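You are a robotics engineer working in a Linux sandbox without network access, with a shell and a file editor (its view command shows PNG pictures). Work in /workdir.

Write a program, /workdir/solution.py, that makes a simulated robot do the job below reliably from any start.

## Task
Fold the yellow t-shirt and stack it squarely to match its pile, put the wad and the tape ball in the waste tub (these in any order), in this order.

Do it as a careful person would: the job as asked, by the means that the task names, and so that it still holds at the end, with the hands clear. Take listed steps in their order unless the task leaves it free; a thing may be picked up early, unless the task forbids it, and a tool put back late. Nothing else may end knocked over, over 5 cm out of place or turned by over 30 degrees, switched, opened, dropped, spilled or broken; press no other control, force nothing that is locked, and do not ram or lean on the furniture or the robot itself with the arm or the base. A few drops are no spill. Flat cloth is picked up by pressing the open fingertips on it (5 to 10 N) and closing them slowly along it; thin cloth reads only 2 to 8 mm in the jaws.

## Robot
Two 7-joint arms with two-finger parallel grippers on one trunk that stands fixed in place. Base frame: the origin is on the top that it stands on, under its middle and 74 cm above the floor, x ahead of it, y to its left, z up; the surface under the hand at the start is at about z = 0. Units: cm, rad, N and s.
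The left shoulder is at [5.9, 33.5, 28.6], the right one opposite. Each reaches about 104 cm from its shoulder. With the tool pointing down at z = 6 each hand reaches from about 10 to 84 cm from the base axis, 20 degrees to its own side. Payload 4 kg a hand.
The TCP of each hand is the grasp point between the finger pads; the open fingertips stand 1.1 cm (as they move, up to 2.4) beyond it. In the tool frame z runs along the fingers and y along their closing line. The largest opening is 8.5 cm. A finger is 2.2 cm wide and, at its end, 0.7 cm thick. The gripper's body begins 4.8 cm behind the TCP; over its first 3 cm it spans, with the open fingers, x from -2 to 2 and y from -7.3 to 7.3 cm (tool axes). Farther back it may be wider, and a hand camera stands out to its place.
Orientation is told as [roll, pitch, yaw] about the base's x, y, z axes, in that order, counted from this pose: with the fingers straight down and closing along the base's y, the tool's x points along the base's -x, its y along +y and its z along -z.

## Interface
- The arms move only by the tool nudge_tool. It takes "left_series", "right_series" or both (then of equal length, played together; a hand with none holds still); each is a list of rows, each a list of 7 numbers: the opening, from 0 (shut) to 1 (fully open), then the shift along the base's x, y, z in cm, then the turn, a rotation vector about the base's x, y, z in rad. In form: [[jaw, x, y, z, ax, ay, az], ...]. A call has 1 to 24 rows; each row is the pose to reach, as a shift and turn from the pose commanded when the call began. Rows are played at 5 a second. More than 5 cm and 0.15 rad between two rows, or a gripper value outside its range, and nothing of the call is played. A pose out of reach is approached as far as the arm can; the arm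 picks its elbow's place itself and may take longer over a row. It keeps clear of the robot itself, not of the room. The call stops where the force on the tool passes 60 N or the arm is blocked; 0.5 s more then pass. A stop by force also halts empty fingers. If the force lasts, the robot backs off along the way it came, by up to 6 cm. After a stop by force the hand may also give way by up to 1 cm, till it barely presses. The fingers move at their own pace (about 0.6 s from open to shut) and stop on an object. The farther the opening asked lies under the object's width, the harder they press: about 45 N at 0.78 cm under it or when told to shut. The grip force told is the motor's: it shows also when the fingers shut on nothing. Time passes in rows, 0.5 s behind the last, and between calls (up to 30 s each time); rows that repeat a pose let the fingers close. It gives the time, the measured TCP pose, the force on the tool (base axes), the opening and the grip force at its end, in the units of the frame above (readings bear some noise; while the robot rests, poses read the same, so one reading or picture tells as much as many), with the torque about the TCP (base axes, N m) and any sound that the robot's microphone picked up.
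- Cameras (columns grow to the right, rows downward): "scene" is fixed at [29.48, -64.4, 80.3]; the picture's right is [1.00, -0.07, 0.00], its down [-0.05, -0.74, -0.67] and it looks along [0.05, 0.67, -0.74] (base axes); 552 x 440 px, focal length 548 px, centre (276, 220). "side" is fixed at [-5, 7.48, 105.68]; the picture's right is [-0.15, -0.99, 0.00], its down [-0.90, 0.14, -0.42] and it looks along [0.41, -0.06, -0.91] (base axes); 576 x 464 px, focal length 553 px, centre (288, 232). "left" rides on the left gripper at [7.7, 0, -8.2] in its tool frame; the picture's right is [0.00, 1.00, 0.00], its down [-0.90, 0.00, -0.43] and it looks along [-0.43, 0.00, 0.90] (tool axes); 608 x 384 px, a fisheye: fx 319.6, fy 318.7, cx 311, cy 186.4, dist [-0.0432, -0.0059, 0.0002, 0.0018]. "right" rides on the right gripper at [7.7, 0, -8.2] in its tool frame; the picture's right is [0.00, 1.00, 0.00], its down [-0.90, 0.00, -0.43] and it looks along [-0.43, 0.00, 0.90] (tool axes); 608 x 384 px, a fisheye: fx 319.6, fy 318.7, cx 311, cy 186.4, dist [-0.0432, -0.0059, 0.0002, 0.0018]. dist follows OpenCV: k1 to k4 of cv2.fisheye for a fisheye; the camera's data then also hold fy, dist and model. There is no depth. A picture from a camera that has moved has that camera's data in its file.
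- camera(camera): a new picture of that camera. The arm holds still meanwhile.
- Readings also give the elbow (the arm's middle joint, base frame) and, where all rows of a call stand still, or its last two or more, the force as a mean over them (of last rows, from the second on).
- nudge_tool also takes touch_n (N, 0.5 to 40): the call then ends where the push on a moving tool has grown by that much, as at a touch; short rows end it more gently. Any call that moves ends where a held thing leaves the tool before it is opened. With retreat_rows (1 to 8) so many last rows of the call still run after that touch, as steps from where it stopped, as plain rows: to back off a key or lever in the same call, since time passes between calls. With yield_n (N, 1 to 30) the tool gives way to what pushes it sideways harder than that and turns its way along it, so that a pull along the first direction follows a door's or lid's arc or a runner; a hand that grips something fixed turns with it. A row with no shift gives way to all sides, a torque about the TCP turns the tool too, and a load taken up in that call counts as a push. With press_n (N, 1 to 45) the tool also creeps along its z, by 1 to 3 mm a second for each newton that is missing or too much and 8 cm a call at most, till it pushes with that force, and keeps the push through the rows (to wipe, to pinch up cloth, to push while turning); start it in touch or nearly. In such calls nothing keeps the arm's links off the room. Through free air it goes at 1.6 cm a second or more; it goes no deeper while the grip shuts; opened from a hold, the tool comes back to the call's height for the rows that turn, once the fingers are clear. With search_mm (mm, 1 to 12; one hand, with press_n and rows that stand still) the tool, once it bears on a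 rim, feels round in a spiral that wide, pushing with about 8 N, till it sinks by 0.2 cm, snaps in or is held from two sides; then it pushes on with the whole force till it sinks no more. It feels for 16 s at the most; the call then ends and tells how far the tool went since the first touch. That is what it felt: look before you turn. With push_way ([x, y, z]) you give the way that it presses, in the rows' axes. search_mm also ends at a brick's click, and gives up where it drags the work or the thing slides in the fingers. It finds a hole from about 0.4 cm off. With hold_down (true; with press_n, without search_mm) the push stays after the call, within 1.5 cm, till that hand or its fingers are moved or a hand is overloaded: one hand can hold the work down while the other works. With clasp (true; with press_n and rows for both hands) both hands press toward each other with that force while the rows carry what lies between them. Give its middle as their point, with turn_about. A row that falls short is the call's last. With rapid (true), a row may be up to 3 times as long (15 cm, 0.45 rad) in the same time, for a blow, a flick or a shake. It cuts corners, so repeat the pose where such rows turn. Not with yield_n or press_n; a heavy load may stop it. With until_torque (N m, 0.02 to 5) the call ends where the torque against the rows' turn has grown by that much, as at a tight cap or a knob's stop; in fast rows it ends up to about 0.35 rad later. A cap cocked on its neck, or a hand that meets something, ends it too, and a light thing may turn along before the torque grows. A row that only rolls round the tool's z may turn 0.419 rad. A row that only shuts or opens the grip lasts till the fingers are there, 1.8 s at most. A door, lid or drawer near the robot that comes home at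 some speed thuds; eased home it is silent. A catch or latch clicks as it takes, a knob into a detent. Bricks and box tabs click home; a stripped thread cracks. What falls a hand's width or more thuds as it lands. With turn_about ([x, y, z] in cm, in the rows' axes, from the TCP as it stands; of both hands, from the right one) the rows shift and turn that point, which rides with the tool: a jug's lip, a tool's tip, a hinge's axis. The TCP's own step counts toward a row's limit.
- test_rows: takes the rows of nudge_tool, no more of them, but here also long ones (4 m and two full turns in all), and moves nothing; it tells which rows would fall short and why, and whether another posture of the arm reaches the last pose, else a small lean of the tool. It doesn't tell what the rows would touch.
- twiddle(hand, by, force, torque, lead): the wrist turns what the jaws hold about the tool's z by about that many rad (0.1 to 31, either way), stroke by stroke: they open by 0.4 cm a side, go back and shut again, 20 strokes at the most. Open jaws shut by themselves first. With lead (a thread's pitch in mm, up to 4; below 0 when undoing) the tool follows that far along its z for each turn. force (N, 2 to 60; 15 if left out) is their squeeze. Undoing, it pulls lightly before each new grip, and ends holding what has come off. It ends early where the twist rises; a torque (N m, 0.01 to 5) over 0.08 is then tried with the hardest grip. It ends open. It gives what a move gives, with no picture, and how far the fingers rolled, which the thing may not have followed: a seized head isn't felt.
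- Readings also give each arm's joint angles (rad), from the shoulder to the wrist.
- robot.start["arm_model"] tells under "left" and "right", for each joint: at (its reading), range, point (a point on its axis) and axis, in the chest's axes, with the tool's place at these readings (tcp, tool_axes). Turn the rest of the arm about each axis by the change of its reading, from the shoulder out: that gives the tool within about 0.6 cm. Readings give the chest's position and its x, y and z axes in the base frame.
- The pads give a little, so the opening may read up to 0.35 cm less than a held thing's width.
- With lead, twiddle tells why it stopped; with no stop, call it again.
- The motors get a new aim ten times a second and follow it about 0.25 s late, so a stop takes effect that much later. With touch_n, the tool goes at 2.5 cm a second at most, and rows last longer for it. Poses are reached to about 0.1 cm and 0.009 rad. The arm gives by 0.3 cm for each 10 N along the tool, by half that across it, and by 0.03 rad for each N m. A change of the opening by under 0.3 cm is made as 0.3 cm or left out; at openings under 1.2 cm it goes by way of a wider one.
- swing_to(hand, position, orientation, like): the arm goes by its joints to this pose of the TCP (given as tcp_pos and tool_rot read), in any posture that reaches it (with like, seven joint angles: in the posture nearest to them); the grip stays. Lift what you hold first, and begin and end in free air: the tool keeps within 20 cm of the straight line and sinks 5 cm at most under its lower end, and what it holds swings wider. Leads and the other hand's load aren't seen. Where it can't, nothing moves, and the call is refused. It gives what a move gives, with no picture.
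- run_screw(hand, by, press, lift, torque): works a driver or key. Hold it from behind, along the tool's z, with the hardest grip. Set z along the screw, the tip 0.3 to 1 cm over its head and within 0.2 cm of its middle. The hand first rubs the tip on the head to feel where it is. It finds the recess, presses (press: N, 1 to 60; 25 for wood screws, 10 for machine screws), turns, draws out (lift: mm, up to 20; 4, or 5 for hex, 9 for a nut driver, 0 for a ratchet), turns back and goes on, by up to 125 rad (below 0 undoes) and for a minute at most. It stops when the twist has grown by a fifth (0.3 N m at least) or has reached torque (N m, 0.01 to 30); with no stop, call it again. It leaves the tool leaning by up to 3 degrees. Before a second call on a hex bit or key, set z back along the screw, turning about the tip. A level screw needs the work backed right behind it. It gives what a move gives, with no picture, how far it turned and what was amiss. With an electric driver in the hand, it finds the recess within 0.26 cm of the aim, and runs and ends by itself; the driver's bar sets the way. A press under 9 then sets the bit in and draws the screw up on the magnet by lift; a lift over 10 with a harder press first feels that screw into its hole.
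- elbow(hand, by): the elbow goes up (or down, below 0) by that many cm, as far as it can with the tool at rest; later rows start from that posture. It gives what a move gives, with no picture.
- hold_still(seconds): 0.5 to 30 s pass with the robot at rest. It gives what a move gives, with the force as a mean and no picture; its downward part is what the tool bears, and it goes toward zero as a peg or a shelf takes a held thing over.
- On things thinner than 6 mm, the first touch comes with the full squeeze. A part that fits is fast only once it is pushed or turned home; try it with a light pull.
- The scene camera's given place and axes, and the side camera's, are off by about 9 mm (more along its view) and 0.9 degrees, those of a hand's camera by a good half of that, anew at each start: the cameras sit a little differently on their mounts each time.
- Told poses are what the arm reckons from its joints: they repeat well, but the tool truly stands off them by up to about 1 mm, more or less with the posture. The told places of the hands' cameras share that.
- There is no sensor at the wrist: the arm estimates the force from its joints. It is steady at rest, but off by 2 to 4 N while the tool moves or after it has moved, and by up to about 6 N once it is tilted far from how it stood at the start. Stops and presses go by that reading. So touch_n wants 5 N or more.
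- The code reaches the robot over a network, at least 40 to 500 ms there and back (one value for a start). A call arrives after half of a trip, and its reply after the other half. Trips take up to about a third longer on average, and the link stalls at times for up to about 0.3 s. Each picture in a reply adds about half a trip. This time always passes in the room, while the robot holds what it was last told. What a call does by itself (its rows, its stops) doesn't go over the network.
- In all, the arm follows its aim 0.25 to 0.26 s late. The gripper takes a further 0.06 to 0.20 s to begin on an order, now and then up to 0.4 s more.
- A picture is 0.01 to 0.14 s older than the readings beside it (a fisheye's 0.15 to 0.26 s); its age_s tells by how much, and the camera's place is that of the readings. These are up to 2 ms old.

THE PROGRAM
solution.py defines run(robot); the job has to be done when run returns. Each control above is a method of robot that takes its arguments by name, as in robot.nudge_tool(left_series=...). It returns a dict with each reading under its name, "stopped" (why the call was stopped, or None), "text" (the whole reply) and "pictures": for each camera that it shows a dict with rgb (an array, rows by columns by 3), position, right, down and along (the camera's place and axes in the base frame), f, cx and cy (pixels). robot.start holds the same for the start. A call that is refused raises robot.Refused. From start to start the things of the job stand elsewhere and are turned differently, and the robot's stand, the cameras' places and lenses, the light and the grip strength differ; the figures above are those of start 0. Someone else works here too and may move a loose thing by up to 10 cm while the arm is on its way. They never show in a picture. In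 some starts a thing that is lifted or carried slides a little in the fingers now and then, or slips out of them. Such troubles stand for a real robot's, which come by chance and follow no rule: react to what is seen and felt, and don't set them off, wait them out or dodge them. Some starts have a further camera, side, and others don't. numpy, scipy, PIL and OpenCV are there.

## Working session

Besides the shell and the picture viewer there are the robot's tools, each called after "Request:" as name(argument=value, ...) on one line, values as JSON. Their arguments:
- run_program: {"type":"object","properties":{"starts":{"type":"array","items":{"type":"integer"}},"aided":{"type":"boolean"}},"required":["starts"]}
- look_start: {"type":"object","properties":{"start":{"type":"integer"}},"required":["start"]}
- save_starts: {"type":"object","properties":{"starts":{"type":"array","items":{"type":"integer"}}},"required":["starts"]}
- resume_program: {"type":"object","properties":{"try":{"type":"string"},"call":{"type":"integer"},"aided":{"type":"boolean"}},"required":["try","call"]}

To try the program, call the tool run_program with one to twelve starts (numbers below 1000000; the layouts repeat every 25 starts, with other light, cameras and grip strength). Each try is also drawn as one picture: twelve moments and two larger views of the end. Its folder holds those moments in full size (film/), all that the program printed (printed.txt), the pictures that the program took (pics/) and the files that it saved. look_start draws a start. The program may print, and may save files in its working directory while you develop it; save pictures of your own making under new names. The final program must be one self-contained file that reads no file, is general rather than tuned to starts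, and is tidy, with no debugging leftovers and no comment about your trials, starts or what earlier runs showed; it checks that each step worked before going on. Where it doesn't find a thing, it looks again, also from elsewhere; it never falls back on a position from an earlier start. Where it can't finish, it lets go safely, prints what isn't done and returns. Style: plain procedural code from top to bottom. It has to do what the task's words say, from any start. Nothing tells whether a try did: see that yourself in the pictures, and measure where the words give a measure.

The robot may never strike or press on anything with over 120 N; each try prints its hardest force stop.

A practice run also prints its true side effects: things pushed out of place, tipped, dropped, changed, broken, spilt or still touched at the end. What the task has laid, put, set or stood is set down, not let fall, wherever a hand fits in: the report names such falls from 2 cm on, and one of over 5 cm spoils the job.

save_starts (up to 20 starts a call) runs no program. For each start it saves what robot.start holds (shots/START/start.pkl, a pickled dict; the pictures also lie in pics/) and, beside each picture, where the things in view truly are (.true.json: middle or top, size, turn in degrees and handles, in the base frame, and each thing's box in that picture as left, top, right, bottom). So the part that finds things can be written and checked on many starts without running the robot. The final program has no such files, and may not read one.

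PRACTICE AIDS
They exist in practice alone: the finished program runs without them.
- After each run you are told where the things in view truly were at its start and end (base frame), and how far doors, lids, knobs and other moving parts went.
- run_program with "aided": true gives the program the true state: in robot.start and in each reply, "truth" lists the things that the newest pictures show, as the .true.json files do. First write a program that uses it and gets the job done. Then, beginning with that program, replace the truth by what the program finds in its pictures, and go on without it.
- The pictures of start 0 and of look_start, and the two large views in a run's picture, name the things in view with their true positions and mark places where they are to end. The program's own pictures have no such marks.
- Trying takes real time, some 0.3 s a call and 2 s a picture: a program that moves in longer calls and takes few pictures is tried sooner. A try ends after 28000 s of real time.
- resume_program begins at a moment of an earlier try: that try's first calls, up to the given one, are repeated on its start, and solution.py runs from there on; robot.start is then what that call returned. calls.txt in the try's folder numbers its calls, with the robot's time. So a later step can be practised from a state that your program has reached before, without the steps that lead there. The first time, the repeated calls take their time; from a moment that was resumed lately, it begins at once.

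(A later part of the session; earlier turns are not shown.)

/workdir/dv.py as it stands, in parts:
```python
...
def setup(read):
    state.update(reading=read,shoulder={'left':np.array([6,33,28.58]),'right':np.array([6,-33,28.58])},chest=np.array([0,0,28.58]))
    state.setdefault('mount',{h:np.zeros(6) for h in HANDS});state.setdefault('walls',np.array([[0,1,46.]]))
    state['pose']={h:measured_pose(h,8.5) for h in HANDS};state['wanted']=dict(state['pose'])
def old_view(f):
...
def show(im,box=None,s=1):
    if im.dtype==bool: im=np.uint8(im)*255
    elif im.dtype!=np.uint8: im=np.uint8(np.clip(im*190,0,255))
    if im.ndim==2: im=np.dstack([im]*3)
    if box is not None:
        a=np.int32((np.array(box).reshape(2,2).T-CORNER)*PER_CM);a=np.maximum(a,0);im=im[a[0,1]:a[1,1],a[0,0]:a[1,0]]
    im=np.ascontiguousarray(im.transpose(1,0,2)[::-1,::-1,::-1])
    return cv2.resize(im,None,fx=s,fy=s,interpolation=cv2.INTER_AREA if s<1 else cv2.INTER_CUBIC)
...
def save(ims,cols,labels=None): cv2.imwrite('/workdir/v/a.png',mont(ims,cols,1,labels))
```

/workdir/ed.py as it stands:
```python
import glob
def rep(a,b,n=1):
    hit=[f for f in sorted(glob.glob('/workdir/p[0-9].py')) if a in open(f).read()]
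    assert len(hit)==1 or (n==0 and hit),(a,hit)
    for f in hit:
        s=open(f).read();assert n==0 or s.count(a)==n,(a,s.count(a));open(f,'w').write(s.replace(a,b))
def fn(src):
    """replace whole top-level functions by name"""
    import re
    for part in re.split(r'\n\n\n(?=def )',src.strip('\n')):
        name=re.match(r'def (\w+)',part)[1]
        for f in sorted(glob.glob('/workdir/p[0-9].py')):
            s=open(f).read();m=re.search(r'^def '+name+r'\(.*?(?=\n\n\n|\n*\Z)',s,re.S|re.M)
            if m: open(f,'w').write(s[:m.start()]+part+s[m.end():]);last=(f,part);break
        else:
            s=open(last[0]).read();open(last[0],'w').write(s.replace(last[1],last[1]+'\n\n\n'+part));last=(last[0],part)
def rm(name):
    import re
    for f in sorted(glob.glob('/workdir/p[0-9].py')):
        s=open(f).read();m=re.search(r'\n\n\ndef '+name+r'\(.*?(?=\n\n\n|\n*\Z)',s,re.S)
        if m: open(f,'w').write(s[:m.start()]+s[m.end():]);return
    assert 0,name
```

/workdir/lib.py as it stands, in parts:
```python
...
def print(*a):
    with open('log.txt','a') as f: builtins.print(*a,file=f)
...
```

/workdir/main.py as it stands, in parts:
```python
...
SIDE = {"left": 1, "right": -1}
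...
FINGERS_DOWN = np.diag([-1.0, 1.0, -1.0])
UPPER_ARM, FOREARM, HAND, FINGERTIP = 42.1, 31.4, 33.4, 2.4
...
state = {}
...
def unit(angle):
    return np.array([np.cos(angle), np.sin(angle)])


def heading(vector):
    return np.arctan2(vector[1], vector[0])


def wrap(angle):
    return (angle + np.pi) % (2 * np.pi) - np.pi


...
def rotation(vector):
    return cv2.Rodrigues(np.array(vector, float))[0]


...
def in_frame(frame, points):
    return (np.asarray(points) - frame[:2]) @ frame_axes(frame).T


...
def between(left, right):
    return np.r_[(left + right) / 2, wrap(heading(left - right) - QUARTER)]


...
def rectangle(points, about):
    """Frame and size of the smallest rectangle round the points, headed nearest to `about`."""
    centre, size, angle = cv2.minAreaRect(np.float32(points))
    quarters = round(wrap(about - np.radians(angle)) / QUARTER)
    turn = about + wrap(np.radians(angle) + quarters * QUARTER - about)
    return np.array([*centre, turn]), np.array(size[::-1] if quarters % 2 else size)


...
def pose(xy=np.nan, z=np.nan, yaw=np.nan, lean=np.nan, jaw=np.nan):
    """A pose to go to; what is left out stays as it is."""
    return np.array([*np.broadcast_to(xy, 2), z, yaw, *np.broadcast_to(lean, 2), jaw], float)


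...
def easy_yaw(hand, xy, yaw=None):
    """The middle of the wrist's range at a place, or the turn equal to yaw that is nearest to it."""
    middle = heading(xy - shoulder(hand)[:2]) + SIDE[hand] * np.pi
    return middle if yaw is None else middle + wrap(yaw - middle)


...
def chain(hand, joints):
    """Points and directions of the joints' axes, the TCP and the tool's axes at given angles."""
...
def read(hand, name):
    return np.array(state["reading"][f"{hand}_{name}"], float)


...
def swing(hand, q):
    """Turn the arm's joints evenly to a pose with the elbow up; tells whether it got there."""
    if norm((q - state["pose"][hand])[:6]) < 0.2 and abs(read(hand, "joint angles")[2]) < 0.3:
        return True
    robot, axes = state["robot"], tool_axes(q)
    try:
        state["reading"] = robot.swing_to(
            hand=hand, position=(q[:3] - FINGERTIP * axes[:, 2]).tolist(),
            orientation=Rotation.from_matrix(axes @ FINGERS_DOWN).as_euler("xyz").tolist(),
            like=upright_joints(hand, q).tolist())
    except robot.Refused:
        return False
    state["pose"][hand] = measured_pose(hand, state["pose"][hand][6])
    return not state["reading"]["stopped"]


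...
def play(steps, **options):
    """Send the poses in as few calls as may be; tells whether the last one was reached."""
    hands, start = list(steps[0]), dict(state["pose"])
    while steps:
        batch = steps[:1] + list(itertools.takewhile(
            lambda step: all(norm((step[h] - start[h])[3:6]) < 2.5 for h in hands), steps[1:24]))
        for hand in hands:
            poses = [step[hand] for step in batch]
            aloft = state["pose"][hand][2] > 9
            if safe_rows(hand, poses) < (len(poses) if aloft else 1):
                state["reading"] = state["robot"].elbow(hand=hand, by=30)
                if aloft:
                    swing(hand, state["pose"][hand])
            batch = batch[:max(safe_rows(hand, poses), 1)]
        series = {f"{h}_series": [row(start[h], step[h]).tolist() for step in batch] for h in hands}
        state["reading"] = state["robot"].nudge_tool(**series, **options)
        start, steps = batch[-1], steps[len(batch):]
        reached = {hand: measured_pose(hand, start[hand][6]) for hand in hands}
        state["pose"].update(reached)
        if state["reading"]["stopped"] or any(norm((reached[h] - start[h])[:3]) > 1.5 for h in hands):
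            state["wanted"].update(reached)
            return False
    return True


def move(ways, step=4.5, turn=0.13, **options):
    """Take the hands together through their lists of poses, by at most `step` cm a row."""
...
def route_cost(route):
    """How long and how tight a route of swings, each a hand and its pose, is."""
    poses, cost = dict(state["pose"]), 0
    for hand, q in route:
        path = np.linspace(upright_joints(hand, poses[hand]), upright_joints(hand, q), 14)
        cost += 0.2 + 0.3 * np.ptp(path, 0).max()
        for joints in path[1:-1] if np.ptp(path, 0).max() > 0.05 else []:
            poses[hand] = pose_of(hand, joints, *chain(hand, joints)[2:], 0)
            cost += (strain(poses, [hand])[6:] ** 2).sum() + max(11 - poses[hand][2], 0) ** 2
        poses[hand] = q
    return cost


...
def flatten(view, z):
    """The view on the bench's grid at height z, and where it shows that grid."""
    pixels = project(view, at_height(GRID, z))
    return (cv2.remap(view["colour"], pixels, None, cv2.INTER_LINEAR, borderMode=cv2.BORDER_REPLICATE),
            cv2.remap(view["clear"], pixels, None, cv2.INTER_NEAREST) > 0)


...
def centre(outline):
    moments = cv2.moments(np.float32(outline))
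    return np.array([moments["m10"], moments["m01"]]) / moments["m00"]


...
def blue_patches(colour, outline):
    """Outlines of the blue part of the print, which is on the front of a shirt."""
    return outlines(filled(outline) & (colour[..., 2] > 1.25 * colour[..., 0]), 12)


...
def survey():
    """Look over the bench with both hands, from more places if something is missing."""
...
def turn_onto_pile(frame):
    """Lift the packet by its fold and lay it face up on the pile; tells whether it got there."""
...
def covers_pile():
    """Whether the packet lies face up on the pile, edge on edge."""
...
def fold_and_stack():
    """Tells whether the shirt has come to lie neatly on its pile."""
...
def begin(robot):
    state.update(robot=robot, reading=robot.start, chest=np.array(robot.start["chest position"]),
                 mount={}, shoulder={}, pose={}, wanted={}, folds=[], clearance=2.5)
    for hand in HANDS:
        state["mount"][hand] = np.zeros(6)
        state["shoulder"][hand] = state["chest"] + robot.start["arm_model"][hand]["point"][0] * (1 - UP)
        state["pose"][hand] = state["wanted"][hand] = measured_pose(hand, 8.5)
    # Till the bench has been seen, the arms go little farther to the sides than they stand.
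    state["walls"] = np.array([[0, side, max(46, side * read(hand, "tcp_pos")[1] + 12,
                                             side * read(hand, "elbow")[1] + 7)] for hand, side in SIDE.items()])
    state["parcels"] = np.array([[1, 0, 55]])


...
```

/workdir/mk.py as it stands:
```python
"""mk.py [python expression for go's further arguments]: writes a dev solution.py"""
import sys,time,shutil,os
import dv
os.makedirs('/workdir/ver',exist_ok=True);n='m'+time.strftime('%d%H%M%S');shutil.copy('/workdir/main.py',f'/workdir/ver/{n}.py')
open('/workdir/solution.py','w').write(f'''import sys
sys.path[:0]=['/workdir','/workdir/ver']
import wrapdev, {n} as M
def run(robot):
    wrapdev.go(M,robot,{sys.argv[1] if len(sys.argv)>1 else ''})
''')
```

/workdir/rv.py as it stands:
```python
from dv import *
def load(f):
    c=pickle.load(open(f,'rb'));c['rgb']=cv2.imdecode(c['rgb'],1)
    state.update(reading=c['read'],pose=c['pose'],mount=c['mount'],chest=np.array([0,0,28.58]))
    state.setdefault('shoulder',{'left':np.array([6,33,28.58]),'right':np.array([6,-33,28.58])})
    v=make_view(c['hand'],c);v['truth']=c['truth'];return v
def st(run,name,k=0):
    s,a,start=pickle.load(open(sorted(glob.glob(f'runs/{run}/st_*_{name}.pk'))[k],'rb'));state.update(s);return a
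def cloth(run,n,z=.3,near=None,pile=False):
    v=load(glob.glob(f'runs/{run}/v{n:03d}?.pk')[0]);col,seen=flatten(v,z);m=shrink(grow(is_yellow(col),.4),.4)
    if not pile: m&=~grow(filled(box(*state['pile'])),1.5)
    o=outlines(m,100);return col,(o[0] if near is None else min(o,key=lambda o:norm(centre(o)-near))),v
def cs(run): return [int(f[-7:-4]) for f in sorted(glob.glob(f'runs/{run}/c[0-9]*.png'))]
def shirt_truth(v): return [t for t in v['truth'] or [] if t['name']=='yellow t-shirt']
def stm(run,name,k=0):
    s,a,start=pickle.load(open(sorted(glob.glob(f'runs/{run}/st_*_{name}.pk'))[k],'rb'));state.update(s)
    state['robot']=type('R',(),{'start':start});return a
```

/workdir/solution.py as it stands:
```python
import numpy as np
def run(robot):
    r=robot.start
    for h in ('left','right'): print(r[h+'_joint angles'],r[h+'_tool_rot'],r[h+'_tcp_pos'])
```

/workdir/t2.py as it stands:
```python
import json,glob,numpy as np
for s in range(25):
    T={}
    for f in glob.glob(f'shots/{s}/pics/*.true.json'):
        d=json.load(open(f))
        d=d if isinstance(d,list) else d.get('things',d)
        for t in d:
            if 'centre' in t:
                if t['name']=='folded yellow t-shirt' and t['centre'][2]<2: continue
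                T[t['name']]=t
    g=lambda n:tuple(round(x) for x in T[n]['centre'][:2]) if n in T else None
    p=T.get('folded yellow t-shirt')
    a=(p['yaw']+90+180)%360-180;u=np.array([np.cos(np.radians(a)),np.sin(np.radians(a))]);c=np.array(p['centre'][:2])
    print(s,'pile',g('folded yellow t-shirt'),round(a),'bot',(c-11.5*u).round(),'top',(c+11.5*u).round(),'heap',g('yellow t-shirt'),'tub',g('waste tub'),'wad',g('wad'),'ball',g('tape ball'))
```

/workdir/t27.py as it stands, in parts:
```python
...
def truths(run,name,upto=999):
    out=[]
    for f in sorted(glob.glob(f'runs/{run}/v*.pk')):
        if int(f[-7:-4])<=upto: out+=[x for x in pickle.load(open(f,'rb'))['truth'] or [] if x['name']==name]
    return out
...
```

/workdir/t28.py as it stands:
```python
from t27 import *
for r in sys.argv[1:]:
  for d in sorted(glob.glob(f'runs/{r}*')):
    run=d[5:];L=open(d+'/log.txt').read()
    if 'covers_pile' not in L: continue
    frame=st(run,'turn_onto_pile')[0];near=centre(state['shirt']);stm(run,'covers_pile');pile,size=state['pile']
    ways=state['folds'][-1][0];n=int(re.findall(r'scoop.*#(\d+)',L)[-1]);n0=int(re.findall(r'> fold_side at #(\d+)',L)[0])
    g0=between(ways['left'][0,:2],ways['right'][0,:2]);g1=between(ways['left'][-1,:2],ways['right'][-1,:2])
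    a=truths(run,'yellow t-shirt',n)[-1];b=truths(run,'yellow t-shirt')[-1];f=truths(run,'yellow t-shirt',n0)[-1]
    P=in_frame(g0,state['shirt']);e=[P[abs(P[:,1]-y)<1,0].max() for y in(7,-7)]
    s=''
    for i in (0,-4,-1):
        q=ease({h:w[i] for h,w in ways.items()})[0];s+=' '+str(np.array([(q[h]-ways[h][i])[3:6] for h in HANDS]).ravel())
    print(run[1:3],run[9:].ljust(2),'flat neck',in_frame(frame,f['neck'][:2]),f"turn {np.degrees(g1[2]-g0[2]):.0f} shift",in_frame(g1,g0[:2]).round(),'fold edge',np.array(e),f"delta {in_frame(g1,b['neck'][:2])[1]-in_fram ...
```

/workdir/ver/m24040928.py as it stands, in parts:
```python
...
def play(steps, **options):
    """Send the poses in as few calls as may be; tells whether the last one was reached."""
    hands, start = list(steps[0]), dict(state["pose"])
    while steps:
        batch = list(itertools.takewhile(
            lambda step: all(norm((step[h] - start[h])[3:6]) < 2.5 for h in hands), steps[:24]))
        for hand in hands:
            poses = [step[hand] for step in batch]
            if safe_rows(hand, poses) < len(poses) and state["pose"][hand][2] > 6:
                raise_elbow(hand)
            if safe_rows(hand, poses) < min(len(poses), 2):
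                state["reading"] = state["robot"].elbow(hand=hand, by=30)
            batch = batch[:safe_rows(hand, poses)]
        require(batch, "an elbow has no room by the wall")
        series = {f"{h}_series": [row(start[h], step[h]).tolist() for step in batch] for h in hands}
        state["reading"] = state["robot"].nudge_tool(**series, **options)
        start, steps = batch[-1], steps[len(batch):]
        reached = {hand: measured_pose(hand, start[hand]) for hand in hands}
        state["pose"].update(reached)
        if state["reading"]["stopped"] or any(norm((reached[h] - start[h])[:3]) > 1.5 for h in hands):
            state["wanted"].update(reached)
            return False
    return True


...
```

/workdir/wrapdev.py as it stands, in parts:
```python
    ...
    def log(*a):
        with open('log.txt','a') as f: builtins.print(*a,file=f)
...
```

```bash
cd /workdir && python - <<'E'
from ed import *
fn('''
def pose_of(tcp, axes, near):
    """The pose with this TCP and these axes that has the whole turns and the jaw of a nearby one."""
    fingers = axes[:, 2]
    lean = unit(heading(fingers)) * np.arccos(min(-fingers[2], 1))
    yaw = heading(-(rotation([-lean[1], lean[0], 0]) @ axes)[:, 0])
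    return np.r_[tcp + FINGERTIP * fingers, near[3] + wrap(yaw - near[3]), lean, near[6]]


def measured_pose(hand, near):
    axes = Rotation.from_euler("xyz", read(hand, "tool_rot")).as_matrix() @ FINGERS_DOWN
    return pose_of(read(hand, "tcp_pos"), axes, near)
''')
rep('state["pose"][hand] = measured_pose(hand, state["pose"][hand][6])','state["pose"][hand] = measured_pose(hand, np.r_[q[:6], state["pose"][hand][6]])')
rep('measured_pose(hand, start[hand][6])','measured_pose(hand, start[hand])')
rep('pose_of(hand, joints, *chain(hand, joints)[2:], 0)','pose_of(*chain(hand, joints)[2:], poses[hand])')
rep('''        state["pose"][hand] = state["wanted"][hand] = measured_pose(hand, 8.5)
''','''        yaw = easy_yaw(hand, read(hand, "tcp_pos")[:2]) - SIDE[hand] * read(hand, "joint angles")[6]
        state["pose"][hand] = state["wanted"][hand] = measured_pose(hand, pose(yaw=yaw, jaw=8.5))
''')
E
sed -i "s/measured_pose(h,8.5)/measured_pose(h,pose(yaw=0,jaw=8.5))/" dv.py
sed -i "s/state.update(s);return a/state.update({'clearance':2.5,**s});return a/; s/state.update(s)$/state.update({'clearance':2.5,**s})/" rv.py
python t27.py 035 036 037 038 2>&1 | cut -c1-250; python t28.py 035 036 037 038 2>&1 | cut -c1-250
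```

```text
35 19 pile err [-0.3  0.2] -0.1 [21.8 17.9] | before neck [-21.1  -1.6] c [-10.5   0. ] | after neck [20.7 -1.3] c [ 8.3 -0.3] | true [-10.6  -8.4  10.1 -10.7  10.3   9.8 -10.1   9.8] [11.8 -1.1] 7.5
35 22 pile err [-0.1  0.2] 0.9 [21.9 18. ] | before neck [-21.3   0.1] c [-10.2   0.2] | after neck [19.9  2.1] c [ 7.9 -0.1] | true [-10.1  -9.4  10.9  -9.2   9.6  10.3 -10.8   9.3] [11.3  2.4] 8.0
35 23 pile err [-0.3  0.2] -0.1 [21.9 18. ] | before neck [-20.7  -0.9] c [-10.3  -0.2] | after neck [20.  -0.2] c [8.3 0.2] | true [-10.2  -9.3   9.6 -10.7  10.1  10.8  -9.6  10.2] [11.5 -0. ] 7.7
35 24 pile err [-0.2  0.1] -0.1 [22.1 18.2] | before neck [-21.3  -0.5] c [-10.6  -0.1] | after neck [20.3 -1.5] c [ 8.2 -0.2] | true [-10.7  -9.    9.7 -10.8  10.9   9.3  -9.6  10. ] [11.7 -1.4] 7.5
35 38 pile err [-0.2  0.1] 0.3 [21.9 18. ] | before neck [-21.    1.5] c [-10.3   0.3] | after neck [20.5  2.1] c [8.5 0.7] | true [-9.2 -9.3 11.5 -7.5  8.5 12.4 -9.7  9.5] [11.8  2.3] 7.7
Traceback (most recent call last):
  File "/workdir/t27.py", line 14, in <module>
    frame=st(run,'turn_onto_pile')[0];near=centre(state['shirt']);st(run,'covers_pile');pile,size=state['pile']
          ~~^^^^^^^^^^^^^^^^^^^^^^
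  File "/workdir/rv.py", line 8, in st
    s,a,start=pickle.load(open(sorted(glob.glob(f'runs/{run}/st_*_{name}.pk'))[k],'rb'));state.update({'clearance':2.5,**s});return a
                               ~~~~~~~~~~~~~~~~~~~~~~~~~~~~~~~~~~~~~~~~~~~~~~~^^^
IndexError: list index out of range
35 19 flat neck [1.7 0. ] turn 23 shift [ 23. -33.] fold edge [-0.4 -0.5] delta 0.3  [ 0.   0.   0.  -0.  -0.2 -0.2] [0. 0. 0. 0. 0. 0.] [-0.  -0.1 -0.1  0.  -0.1  0.1]
35 22 flat neck [2.3 0.1] turn 16 shift [ 11. -37.] fold edge [-0.4 -0.3] delta 2.0  [ 0.   0.   0.   0.  -0.  -0.1] [0. 0. 0. 0. 0. 0.] [-0.  -0.1 -0.2  0.   0.   0. ]
35 23 flat neck [2.  0.2] turn 45 shift [ 12. -34.] fold edge [-0.7 -0.5] delta 0.7  [ 0.  -0.   0.  -0.  -0.1 -0.2] [0. 0. 0. 0. 0. 0.] [ 0.  -0.2  0.4  0.   0.   0.1]
35 24 flat neck [1.8 0. ] turn 14 shift [ 29. -29.] fold edge [-0.6 -0.4] delta -1.0  [ 0.  -0.   0.  -0.  -0.1 -0.2] [ 0.  0.  0.  0. -0.  0.] [-0.  -0.1 -0.1  0.1 -0.1  0.1]
35 38 flat neck [2.4 0. ] turn 72 shift [ 30. -32.] fold edge [-1.1 -0.3] delta 0.7  [ 0.   0.   0.  -0.  -0.1  0. ] [0. 0. 0. 0. 0. 0.] [ 0.   0.   0.   0.1 -0.2  0.1]
Traceback (most recent call last):
  File "/workdir/t28.py", line 6, in <module>
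    frame=st(run,'turn_onto_pile')[0];near=centre(state['shirt']);stm(run,'covers_pile');pile,size=state['pile']
          ~~^^^^^^^^^^^^^^^^^^^^^^
  File "/workdir/rv.py", line 8, in st
    s,a,start=pickle.load(open(sorted(glob.glob(f'runs/{run}/st_*_{name}.pk'))[k],'rb'));state.update({'clearance':2.5,**s});return a
                               ~~~~~~~~~~~~~~~~~~~~~~~~~~~~~~~~~~~~~~~~~~~~~~~^^^
IndexError: list index out of range
```

```bash
cd /workdir && python t27.py 034 038 2>&1 | cut -c1-250; python t28.py 034 038 2>&1 | cut -c1-250; ls runs/038_start22/film runs/035_start22/film
```

```text
34 14 pile err [-0.1  0. ] 0.0 [21.7 17.9] | before neck [-21.    0.8] c [-10.2   0.2] | after neck [19.3  1.9] c [8.1 0.7] | true [ -9.5  -8.1  10.8  -7.8   9.8  10.3 -10.1   8.6] [11.1  1.9] 7.4
34 15 pile err [-0.1  0.1] 0.4 [21.9 18.3] | before neck [-21.8  -1.5] c [-10.2  -0.3] | after neck [20.8 -1.2] c [ 8.  -0.3] | true [-10.1  -9.6  11.8  -9.   10.8   9.7  -9.8   9.3] [12.1 -1.1] 7.6
34 19 pile err [-0.3  0.2] -0.1 [21.8 18. ] | before neck [-20.9   0.2] c [-10.3   0.1] | after neck [18.4  1.9] c [7.5 0.4] | true [-10.7  -8.5  10.4  -6.9   8.8  10.7 -10.7   8.8] [9.9 2. ] 7.5
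34 20 pile err [-0.3  0.1] -0.4 [21.8 18. ] | before neck [-21.1   1. ] c [-10.1   0.2] | after neck [19.4  2.1] c [7.8 0.8] | true [-10.1  -9.3  10.7  -7.3  11.4   7.8 -10.5   9.7] [10.7  2.2] 7.4
34 37 pile err [-0.3  0.2] 0.1 [22.1 18.3] | before neck [-21.2  -1.3] c [-10.3  -0.3] | after neck [20.2 -0.7] c [ 8.3 -0.1] | true [-10.7  -9.2  11.   -8.4  10.6   9.3  -9.8   9. ] [11.5 -0.5] 7.4
34 43 pile err [-0.1  0.1] 0.9 [22.1 18.1] | before neck [-21.9  -0. ] c [-10.3  -0.1] | after neck [20.7  1.1] c [8.4 0.1] | true [ -9.9  -9.7  11.5  -8.4  10.4   9.8 -10.2   9.2] [11.9  1.3] 7.5
38 21 pile err [-0.3  0.2] 0.1 [21.9 18. ] | before neck [-20.6   0.5] c [-9.9 -0.1] | after neck [19.   0.6] c [7.5 0.1] | true [-10.9  -8.5  10.6  -7.9   9.7   9.6 -10.7   8.5] [10.5  0.8] 7.4
38 22 pile err [-0.1  0.1] 1.0 [21.8 18. ] | before neck [-21.5   0.2] c [-10.4  -0. ] | after neck [19.3  2.3] c [7.6 0.8] | true [ -9.8  -8.8  11.1  -7.1   9.1  11.5 -11.5   9.4] [10.7  2.6] 7.6
38 24 pile err [-0.2  0.1] 0.5 [22.1 18.1] | before neck [-22.2  -0.6] c [-10.5  -0.1] | after neck [20.6 -0.1] c [7.5 0.1] | true [-11.   -9.7  11.2  -8.5  10.8   9.1 -11.    9.2] [11.7  0.2] 7.5
38 38 pile err [-0.1  0.2] -0.0 [22.  18.1] | before neck [-21.8   0.6] c [-10.2   0.1] | after neck [20.5  0.7] c [8.2 0.1] | true [-10.1  -9.4  10.8  -8.9  11.5   9.  -10.3   9.5] [11.7  0.9] 7.3
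38 62 pile err [-0.2  0. ] 1.0 [22.  18.1] | before neck [-22.4   1.5] c [-10.7   0.3] | after neck [21.   1.2] c [8.4 0. ] | true [-10.1  -9.7  11.   -9.5  10.7   9.2 -10.6   9.2] [11.8  1.4] 8.0
34 14 flat neck [2.3 0.6] turn 44 shift [ 20. -34.] fold edge [-0.2 -0.4] delta 1.1  [-0.  -0.  -0.  -0.  -0.2 -0.2] [0. 0. 0. 0. 0. 0.] [ 0.  -0.2  0.5  0.  -0.1  0.2]
34 15 flat neck [ 2.6 -0.9] turn -23 shift [ 13. -30.] fold edge [-0.3 -0.1] delta 0.3  [-0.2 -0.  -0.1  0.   0.   0. ] [0. 0. 0. 0. 0. 0.] [-0.  -0.1  0.3  0.  -0.   0.1]
34 19 flat neck [ 1.8 -0. ] turn 23 shift [ 21. -32.] fold edge [ 0.  -0.2] delta 1.7  [-0.  -0.  -0.1 -0.  -0.2 -0.2] [0. 0. 0. 0. 0. 0.] [-0.  -0.1 -0.1  0.  -0.1  0.1]
34 20 flat neck [2.7 0.3] turn 49 shift [  9. -35.] fold edge [-0.1 -0.3] delta 1.2  [-0.  -0.  -0.  -0.  -0.2 -0.2] [0. 0. 0. 0. 0. 0.] [ 0.  -0.2  0.4  0.  -0.   0.1]
34 37 flat neck [ 2.3 -1.3] turn 102 shift [ 12. -39.] fold edge [-0.7 -0. ] delta 0.6  [0. 0. 0. 0. 0. 0.] [ 0.   0.   0.  -0.1  0.2  0. ] [ 0.  0.  0. -0.  0.  0.]
34 43 flat neck [2.7 1.2] turn 87 shift [ 16. -36.] fold edge [-0.3 -0.1] delta 1.1  [ 0.   0.   0.  -0.1 -0.   0. ] [ 0.   0.   0.  -0.1  0.1 -0. ] [ 0.   0.  -0.   0.  -0.1  0. ]
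38 21 flat neck [2.4 0.2] turn 20 shift [ 26. -33.] fold edge [-0.2 -0.5] delta 0.1  [-0.  -0.1 -0.1 -0.  -0.2 -0.2] [0. 0. 0. 0. 0. 0.] [-0.  -0.2 -0.1  0.1 -0.1  0.1]
38 22 flat neck [ 2.1 -0.3] turn 18 shift [ 11. -37.] fold edge [-0.4 -0.1] delta 2.0  [ 0.   0.   0.   0.  -0.  -0.1] [0. 0. 0. 0. 0. 0.] [-0.  -0.1 -0.2  0.   0.   0. ]
38 24 flat neck [ 1.8 -0.2] turn 17 shift [ 28. -32.] fold edge [-0.5 -0.3] delta 0.5  [ 0.   0.  -0.  -0.  -0.2 -0.2] [0. 0. 0. 0. 0. 0.] [-0.  -0.2 -0.1  0.1 -0.1  0.1]
38 38 flat neck [3.4 0.2] turn 72 shift [ 30. -33.] fold edge [-0.2 -0.5] delta 0.0  [ 0.   0.   0.  -0.1 -0.1  0.1] [0. 0. 0. 0. 0. 0.] [ 0.   0.   0.   0.1 -0.2  0.1]
38 62 flat neck [2.4 0.1] turn -105 shift [ 12. -34.] fold edge [-0.3 -0.4] delta -0.3  [-0.1 -0.3 -0.2  0.  -0.   0. ] [0. 0. 0. 0. 0. 0.] [ 0.   0.   0.   0.1 -0.1  0.1]
runs/035_start22/film:
00_0s.png
01_24s.png
02_56s.png
03_75s.png
04_116s.png
05_160s.png
06_180s.png
07_221s.png
08_271s.png
09_325s.png
10_364s.png
11_426s.png

runs/038_start22/film:
00_0s.png
01_24s.png
02_56s.png
03_78s.png
04_118s.png
05_162s.png
06_184s.png
07_228s.png
08_273s.png
09_330s.png
10_371s.png
11_418s.png
```

```bash
cd /workdir && python t2.py | cut -c1-200; cat > t32.py <<'E'
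from rv import *
ims=[]
for n in (83,100):
    v=load(glob.glob(f'runs/038_start22/v{n:03d}?.pk')[0]);ims.append(show(flatten(v,4)[0],[5,65,5,65],1.5))
save(ims,2)
E
python t32.py
```

```text
0 pile (26, 18) -2 bot [14. 19.] top [37. 18.] heap (31, -28) tub (33, 43) wad (48, 5) ball (47, 31)
1 pile (20, 52) 9 bot [ 8. 50.] top [31. 53.] heap (35, 2) tub (38, 73) wad (57, 34) ball (63, 46)
2 pile (29, 32) 23 bot [18. 27.] top [39. 36.] heap (40, -19) tub (38, 53) wad (54, 27) ball (49, 40)
3 pile (27, 19) 30 bot [17. 13.] top [37. 25.] heap (44, -29) tub (38, 43) wad (48, 14) ball (53, 30)
4 pile (28, 37) 26 bot [18. 32.] top [39. 42.] heap (43, -10) tub (38, 63) wad (61, 28) ball (56, 42)
5 pile (24, 14) 18 bot [13. 11.] top [35. 18.] heap (33, -30) tub (38, 43) wad (43, 11) ball (56, 11)
6 pile (28, 43) -5 bot [16. 44.] top [39. 42.] heap (41, 1) tub (38, 73) wad (54, 67) ball (48, 35)
7 pile (27, 20) 0 bot [16. 20.] top [39. 20.] heap (32, -30) tub (38, 43) wad (58, 24) ball (48, 13)
8 pile (21, 12) -15 bot [10. 15.] top [33.  9.] heap (39, -34) tub (38, 38) wad (47, 10) ball (60, 19)
9 pile (22, 14) -16 bot [11. 17.] top [33. 10.] heap (34, -28) tub (38, 43) wad (46, 30) ball (45, 21)
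10 pile (28, 17) 23 bot [17. 13.] top [38. 21.] heap (44, -25) tub (38, 48) wad (46, 18) ball (50, 26)
11 pile (26, 26) 5 bot [14. 25.] top [37. 27.] heap (39, -19) tub (38, 53) wad (57, 39) ball (47, 23)
12 pile (33, 33) -21 bot [23. 37.] top [44. 29.] heap (10, -14) tub (57, 39) wad (45, 11) ball (56, 22)
13 pile (31, 33) -48 bot [23. 42.] top [39. 25.] heap (9, -12) tub (57, 39) wad (42, 15) ball (49, 1)
14 pile (22, 15) 4 bot [10. 14.] top [33. 16.] heap (42, -28) tub (38, 43) wad (48, 13) ball (58, 19)
15 pile (22, 12) 18 bot [11.  8.] top [33. 15.] heap (34, -29) tub (38, 43) wad (51, 19) ball (54, 8)
16 pile (28, 17) -23 bot [17. 21.] top [38. 12.] heap (34, -34) tub (33, 38) wad (52, 2) ball (55, 21)
17 pile (21, 52) 6 bot [10. 51.] top [33. 53.] heap (39, 2) tub (38, 73) wad (53, 42) ball (49, 54)
18 pile (31, 34) -28 bot [20. 40.] top [41. 29.] heap (9, -13) tub (57, 39) wad (48, 20) ball (58, 10)
19 pile (30, 19) -18 bot [19. 23.] top [41. 16.] heap (42, -28) tub (38, 43) wad (58, 23) ball (49, 23)
20 pile (26, 16) 10 bot [14. 14.] top [37. 18.] heap (30, -24) tub (33, 48) wad (48, 18) ball (40, 33)
21 pile (27, 18) -21 bot [16. 23.] top [38. 14.] heap (45, -29) tub (38, 43) wad (46, 10) ball (56, 11)
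22 pile (29, 33) 7 bot [17. 32.] top [40. 34.] heap (34, -19) tub (38, 53) wad (56, 22) ball (60, 34)
23 pile (26, 18) 8 bot [15. 17.] top [38. 20.] heap (42, -28) tub (38, 43) wad (49, 28) ball (53, 18)
24 pile (28, 20) -23 bot [17. 25.] top [38. 16.] heap (43, -29) tub (38, 43) wad (48, 4) ball (53, 27)
```

View /workdir/v/a.png

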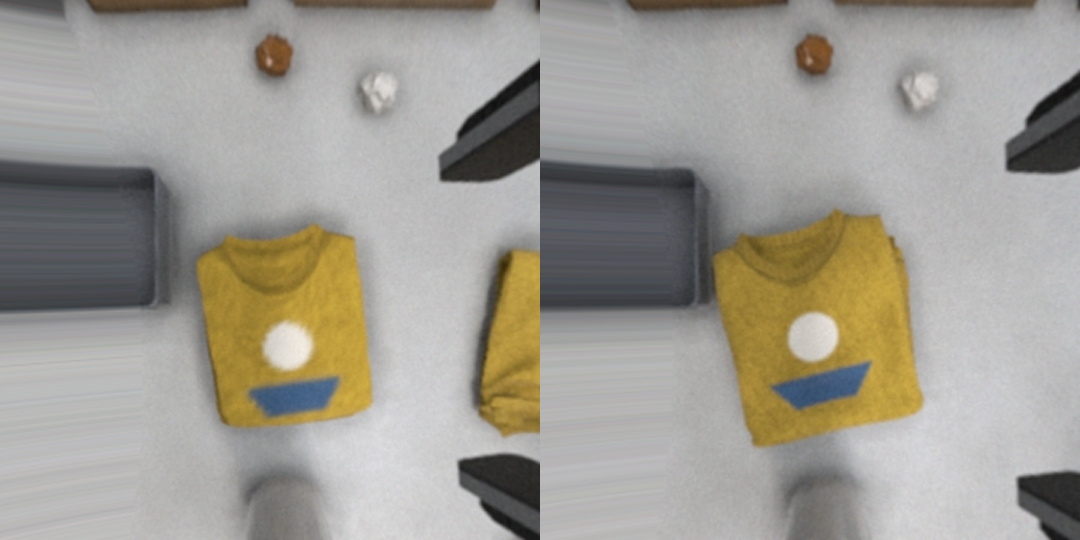

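```bash
cd /workdir && cat > x8.py <<'E'
import cv2,numpy as np,pickle
def hook(M):
    S=M.state;on=[0];n=[0]
    def snap(tag):
        ps={};t=None
        for h in M.HANDS+('scene',):
            r=S['robot'].camera(camera=h);ps[h]=r['pictures'][h]
            t=next((x for x in r.get('truth') or [] if x['name']=='yellow t-shirt'),t)
        pickle.dump((ps,dict(S['pose']),t,S['mount'],S['pile']),open(f'h{n[0]}.pk','wb'));n[0]+=1
        g=M.between(S['pose']['left'][:2],S['pose']['right'][:2])
        if t:
            with open('log.txt','a') as f: print('SNAP',tag,'neck',M.in_frame(g,t['neck'][:2]),t['neck'][2],'corners',np.c_[M.in_frame(g,np.array(t['corners'])[:,:2]),np.array(t['corners'])[:,2]].ravel(),file=f)
    top=M.turn_onto_pile
    def f(*a):
        on[0]=1;r=top(*a);on[0]=0;return r
    M.turn_onto_pile=f
    c=M.carry
    def carry(w):
        if on[0]: snap('before carry')
        return c(w)
    M.carry=carry
    l=M.let_go
    def let_go(*a):
        if on[0]: snap('before release')
        l(*a)
        if on[0]: snap('released')
    M.let_go=let_go
def body(M):
    def f(frame):
        hook(M);M.turn_onto_pile(frame);M.covers_pile()
    return f
def whole(M):
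    def f(robot):
        hook(M);M.begin(robot);M.survey();M.fold_and_stack()
    return f
E
python mk.py "resume=('038_start22',80),limit=5,body=__import__('x8').body(M)"
```

```text
(no output)
```

Request:
resume_program(try="038_start22", call=80, aided=true)

```text
start 22: the program ran to its end; ended at 418 s after 31 calls; force stops 0; side effects: none; picture: runs/040_start22/film.png
truly, at the start (base frame, cm): yellow t-shirt middle [34.4, -18.8, 3.2], its own corners (two of the hem, then the upper outer ends) [[26.5, -19.2, 0.1], [33.7, -18.4, 0.1], [39.3, -28.7, 0.1], [28.9, -11.1, 0.1]], the middle of its top edge [42.8, -21.0, 0.5], 21% lying open; wad middle [56.3, 22.1, 1.8], turned 22.0 degrees; waste tub top [38.0, 52.7, 0.4], turned -90.0 degrees; tape ball middle [60.2, 34.3, 1.7], turned -128.0 degrees; folded yellow t-shirt middle [28.7, 33.0, 3.1], turned -83.0 degrees; folded yellow t-shirt middle [28.7, 33.8, 1.0], turned -85.0 degrees; waste tub middle [38.0, 52.7, 3.0], turned -90.0 degrees; returned parcel middle [72.6, -8.0, 3.8], turned -89.0 degrees; returned parcel middle [72.6, 47.0, 5.0], turned -88.0 degrees; returned parcel middle [72.6, 20.0, 3.0], turned -91.0 degrees
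truly, at the end (base frame, cm): yellow t-shirt middle [27.6, 34.0, 5.4], its own corners (two of the hem, then the upper outer ends) [[35.2, 41.1, 4.8], [36.8, 28.7, 5.5], [34.0, 28.2, 5.6], [28.5, 41.1, 5.1]], the middle of its top edge [39.2, 37.3, 4.4], 30% lying open; wad middle [56.3, 22.1, 1.8], turned 22.0 degrees; waste tub top [38.0, 52.7, 0.4], turned -90.0 degrees; tape ball middle [60.2, 34.3, 1.7], turned -128.0 degrees; green shorts middle [30.0, -54.2, 4.0], its own corners (two of the hem, then the upper outer ends) [[35.7, -72.6, 3.3], [37.3, -70.8, 4.2], [45.3, -59.5, 3.3], [45.3, -60.5, 4.3]], the middle of its top edge [46.1, -41.5, 4.9], 33% lying open; folded green shorts middle [32.4, -56.9, 2.4], turned -89.0 degrees; folded green shorts middle [30.4, -57.2, 0.8], turned -91.0 degrees; returned parcel middle [72.6, -35.0, 2.8], turned -88.0 degrees; folded yellow t-shirt middle [28.7, 33.0, 3.1], turned -83.0 degrees; folded yellow t-shirt middle [28.7, 33.8, 1.0], turned -85.0 degrees; returned parcel middle [72.6, -8.0, 3.8], turned -89.0 degrees; returned parcel middle [72.6, -62.0, 5.5], turned -91.0 degrees
```

```bash
cd /workdir && grep -E "SNAP|cloth" runs/040_start22/log.txt; cat > t33.py <<'E'
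from rv import *
ims=[]
for r in sys.argv[2:]:
  for n in sys.argv[1]:
    ps,P,t,m,pile=pickle.load(open(f'runs/{r}/h{n}.pk','rb'))
    ims+=[ps[h]['rgb'][...,::-1].copy() for h in HANDS]
save(ims,2)
E
python t33.py 012 040_start22
```

```text
  cloth #83 rect [28.6 33.1] 8 [21.8 18. ] area 359
  cloth #86 rect [25.6 -0.7] -10 [22.5 20.2] area 419
SNAP before carry neck [-18.9   0.4] 0.2 corners [  0.1 -10.    1.4   0.7   9.6   2.1 -18.    9.3   0.6 -18.1  -9.    0.8]
SNAP before carry neck [1.7 0.9] 7.6 corners [-6.4 -8.4 12.6  2.1 -9.1 15.6  1.3  9.2 22.3 -3.9  9.4 10.7]
SNAP before release neck [20.1  1.9] 4.2 corners [-0.  -9.7  5.2 20.  -7.8  4.9 18.6 10.8  4.4 -0.2  9.7  5.9]
SNAP released neck [21.1  2.7] 4.4 corners [ 0.3 -8.7  5.5 21.4 -6.9  5.1 19.3 11.4  4.1 -1.3  9.5  5.5]
  cloth #111 rect [28.9 34. ] 12 [23.4 20.2] area 421
```

View /workdir/v/a.png

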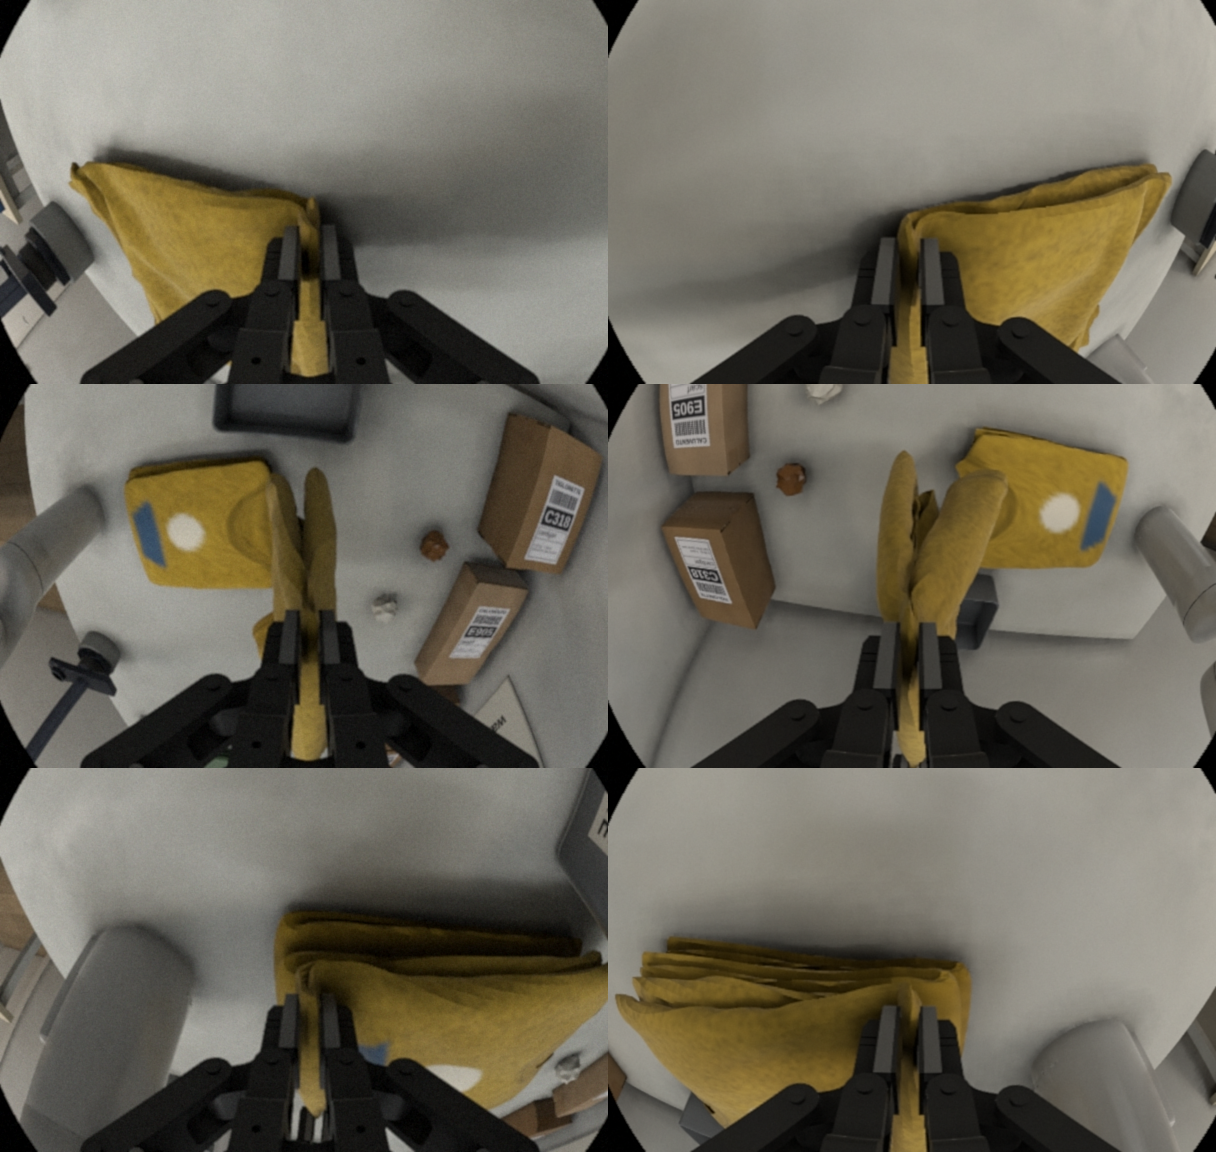

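```bash
cd /workdir && cat > t34.py <<'E'
from t27 import *
for r in sys.argv[1:]:
  for d in sorted(glob.glob(f'runs/{r}*')):
    run=d[5:];L=open(d+'/log.txt').read()
    if 'covers_pile()' not in L: continue
    st(run,'covers_pile');pile,size=state['pile'];n=cs(run)[-1]
    col,o,v=cloth(run,n,5,pile[:2],True);P=in_frame(pile,o)
    b=truths(run,'yellow t-shirt')[-1];c=in_frame(pile,np.array(b['corners'])[:,:2]);c=c[np.argsort(np.arctan2(*(c-c.mean(0)).T[::-1]))]
    pt=blue_patches(col,o)[0];r_,s_=rectangle(o,pile[2]);pr=rectangle(pt,pile[2])[0]
    print(run[1:3],run[9:].ljust(3),state['size'],'ext',P.min(0),P.max(0),'rect',in_frame(pile,r_[:2]),f'{np.degrees(wrap(r_[2]-pile[2])):.1f}',s_,'patch',in_frame(pile,centre(pt)),f'{np.degrees(wrap(pr[2]-pile[2])):.1f}','| true',c.ravel(),in_frame(pile,b['neck'][:2]))
E
python t34.py 033 034 035 038 040
python - <<'E'
from ed import *
fn('''
def let_go(hands, away=0):
    """Open the fingers a little while they shift away, then lift them off the cloth."""
    now = state["wanted"]
    move({hand: [pose(now[hand][:2] + away, jaw=3.6), pose(), pose(z=now[hand][2] + 2)] for hand in hands}, step=0.6)
    move({hand: [pose(z=now[hand][2] + 8)] for hand in hands})
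''')
E
python mk.py "resume=('038_start22',80),limit=5,body=__import__('x8').body(M)"
```

```text
34 14  [22.1 18.8] ext [-10.5  -9.6] [12.1 10.5] rect [0.9 0.7] -2.0 [22.6 20.1] patch [-5.6  1.5] 2.3 | true [ -9.4  -8.1  10.9  -7.8  10.   10.3 -10.    8.6] [11.2  1.9]
34 15  [22.3 19.8] ext [-11.4 -10.6] [12.8  9.6] rect [ 0.6 -0.5] 0.8 [24.2 19.9] patch [-5.  -1.2] -2.9 | true [-10.1  -9.6  11.8  -9.2  10.9   9.5  -9.7   9.3] [12.2 -1.2]
34 19  [22.2 18.6] ext [-11.3  -9.1] [11.7 11. ] rect [-0.2  0.2] 6.2 [22.9 20.1] patch [-6.8  0.7] 2.2 | true [-10.4  -8.7  10.8  -7.1   9.1  10.6 -10.4   8.7] [10.1  1.9]
34 20  [22.4 19.3] ext [-11.1  -9.4] [11.9 11. ] rect [0.3 0.9] 1.5 [23. 20.] patch [-5.9  1.6] 3.4 | true [ -9.7  -9.5  11.   -7.3  11.6   7.7 -10.3   9.5] [11.   2.1]
34 37  [22.3 19.2] ext [-10.8 -10. ] [12.3 10.1] rect [0.7 0. ] 0.9 [23.1 19.9] patch [-5.5 -0.1] -2.3 | true [-10.4  -9.4  11.2  -8.6  10.9   9.1  -9.4   8.8] [11.9 -0.7]
34 43  [22.3 18.9] ext [-10.9 -10.5] [12.5 10.4] rect [ 0.7 -0.1] 0.5 [23.4 20.9] patch [-4.9  1.8] 2.2 | true [-10.   -9.6  11.4  -8.7  10.6   9.6 -10.    9.3] [12.   1.1]
35 19  [22.2 18.6] ext [-11.3 -10.9] [12.5 10.3] rect [ 0.4 -0.1] -3.5 [23.5 21.3] patch [-5.  0.] -1.5 | true [-10.3  -8.7  10.4 -10.9  10.6   9.5  -9.8   9.5] [12.1 -1.3]
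35 22  [22.5 19.3] ext [-11.3 -11.8] [12.5 10.5] rect [ 0.7 -0.9] 3.2 [23.4 22.2] patch [-5.9  0.5] 8.8 | true [-10.1  -9.4  10.9  -9.5   9.9  10.  -10.6   9.3] [11.5  2.1]
35 23  [22.1 19.6] ext [-10.6 -11. ] [12.2 11.1] rect [0.9 0.1] -1.5 [22.7 22.1] patch [-5.7  0.6] -3.1 | true [ -9.8  -9.5  10.  -11.   10.4  10.6  -9.3  10. ] [11.8 -0.2]
35 24  [22.5 18.9] ext [-11.3 -10.7] [12.3 10.2] rect [0.7 0. ] -3.0 [23.6 20.7] patch [-5.2 -0.1] -4.3 | true [-10.5  -9.1   9.9 -10.9  11.1   9.2  -9.4   9.8] [11.9 -1.5]
35 38  [22.3 18.7] ext [-10.7 -10.5] [12.5 11.9] rect [0.7 0.5] 2.7 [23.2 22.3] patch [-5.2  1.1] 6.1 | true [-9.1 -9.4 11.6 -7.7  8.7 12.2 -9.5  9.4] [11.9  2.1]
38 21  [22.3 19. ] ext [-11.5  -9.2] [12.  10.6] rect [0.3 0.9] -1.2 [23.5 19.8] patch [-6.1  1.1] 0.0 | true [-10.6  -8.7  10.9  -8.2  10.    9.4 -10.4   8.3] [10.8  0.6]
38 22  [22.5 19.3] ext [-11.8  -9.4] [12.3 11.2] rect [0.3 0.5] 5.1 [23.3 20.4] patch [-6.4  1.2] 6.4 | true [ -9.9  -8.7  11.1  -7.4   9.4  11.2 -11.3   9.4] [10.8  2.3]
38 24  [22.5 18.9] ext [-12.1 -10.2] [12.6 10.1] rect [ 0.2 -0. ] 0.6 [24.8 20.2] patch [-5.6  0.5] 2.0 | true [-10.9  -9.7  11.4  -8.7  11.1   8.9 -10.7   9.2] [11.9 -0.1]
38 38  [22.3 18.7] ext [-11.  -10.4] [12.3 10.6] rect [0.7 0.1] 0.5 [23.2 20.9] patch [-5.5  0.8] 3.0 | true [-10.   -9.6  10.9  -9.1  11.6   8.8 -10.2   9.3] [11.8  0.7]
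38 62  [22.3 18.9] ext [-11.5 -11.3] [12.6  9.7] rect [ 0.5 -0.9] 1.8 [24.  21.1] patch [-5.1  0. ] 5.6 | true [-10.   -9.5  11.1  -9.7  11.1   9.  -10.2   9.4] [12.   1.2]
40 22  [22.5 19.3] ext [-11.8  -9.1] [12.4 11.4] rect [0.5 0.9] 4.1 [23.4 20.2] patch [-6.3  1.3] 8.1 | true [ -9.7  -8.7  11.4  -6.9   9.3  11.4 -11.3   9.5] [11.1  2.7]
```

Request:
resume_program(try="038_start22", call=80, aided=true)

```text
start 22: the program ran to its end; ended at 419 s after 32 calls; force stops 0; side effects: none; picture: runs/041_start22/film.png
truly, at the start (base frame, cm): yellow t-shirt middle [34.4, -18.8, 3.2], its own corners (two of the hem, then the upper outer ends) [[26.5, -19.2, 0.1], [33.7, -18.4, 0.1], [39.3, -28.7, 0.1], [28.9, -11.1, 0.1]], the middle of its top edge [42.8, -21.0, 0.5], 21% lying open; wad middle [56.3, 22.1, 1.8], turned 22.0 degrees; waste tub top [38.0, 52.7, 0.4], turned -90.0 degrees; tape ball middle [60.2, 34.3, 1.7], turned -128.0 degrees; folded yellow t-shirt middle [28.7, 33.0, 3.1], turned -83.0 degrees; folded yellow t-shirt middle [28.7, 33.8, 1.0], turned -85.0 degrees; waste tub middle [38.0, 52.7, 3.0], turned -90.0 degrees; returned parcel middle [72.6, -8.0, 3.8], turned -89.0 degrees; returned parcel middle [72.6, 47.0, 5.0], turned -88.0 degrees; returned parcel middle [72.6, 20.0, 3.0], turned -91.0 degrees
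truly, at the end (base frame, cm): yellow t-shirt middle [27.9, 33.8, 5.3], its own corners (two of the hem, then the upper outer ends) [[35.5, 41.5, 4.7], [35.7, 28.9, 5.8], [33.8, 28.4, 5.5], [29.1, 41.1, 5.1]], the middle of its top edge [39.6, 36.7, 4.3], 31% lying open; wad middle [56.3, 22.1, 1.8], turned 22.0 degrees; waste tub top [38.0, 52.7, 0.4], turned -90.0 degrees; tape ball middle [60.2, 34.3, 1.7], turned -128.0 degrees; green shorts middle [30.0, -54.2, 4.0], its own corners (two of the hem, then the upper outer ends) [[35.7, -72.6, 3.3], [37.3, -70.8, 4.2], [45.3, -59.5, 3.3], [45.3, -60.5, 4.3]], the middle of its top edge [46.1, -41.5, 4.9], 33% lying open; folded green shorts middle [32.4, -56.9, 2.4], turned -89.0 degrees; folded green shorts middle [30.4, -57.2, 0.8], turned -91.0 degrees; returned parcel middle [72.6, -35.0, 2.8], turned -88.0 degrees; folded yellow t-shirt middle [28.7, 33.0, 3.1], turned -83.0 degrees; folded yellow t-shirt middle [28.7, 33.8, 1.0], turned -85.0 degrees; returned parcel middle [72.6, -8.0, 3.8], turned -89.0 degrees; returned parcel middle [72.6, -62.0, 5.5], turned -91.0 degrees
```

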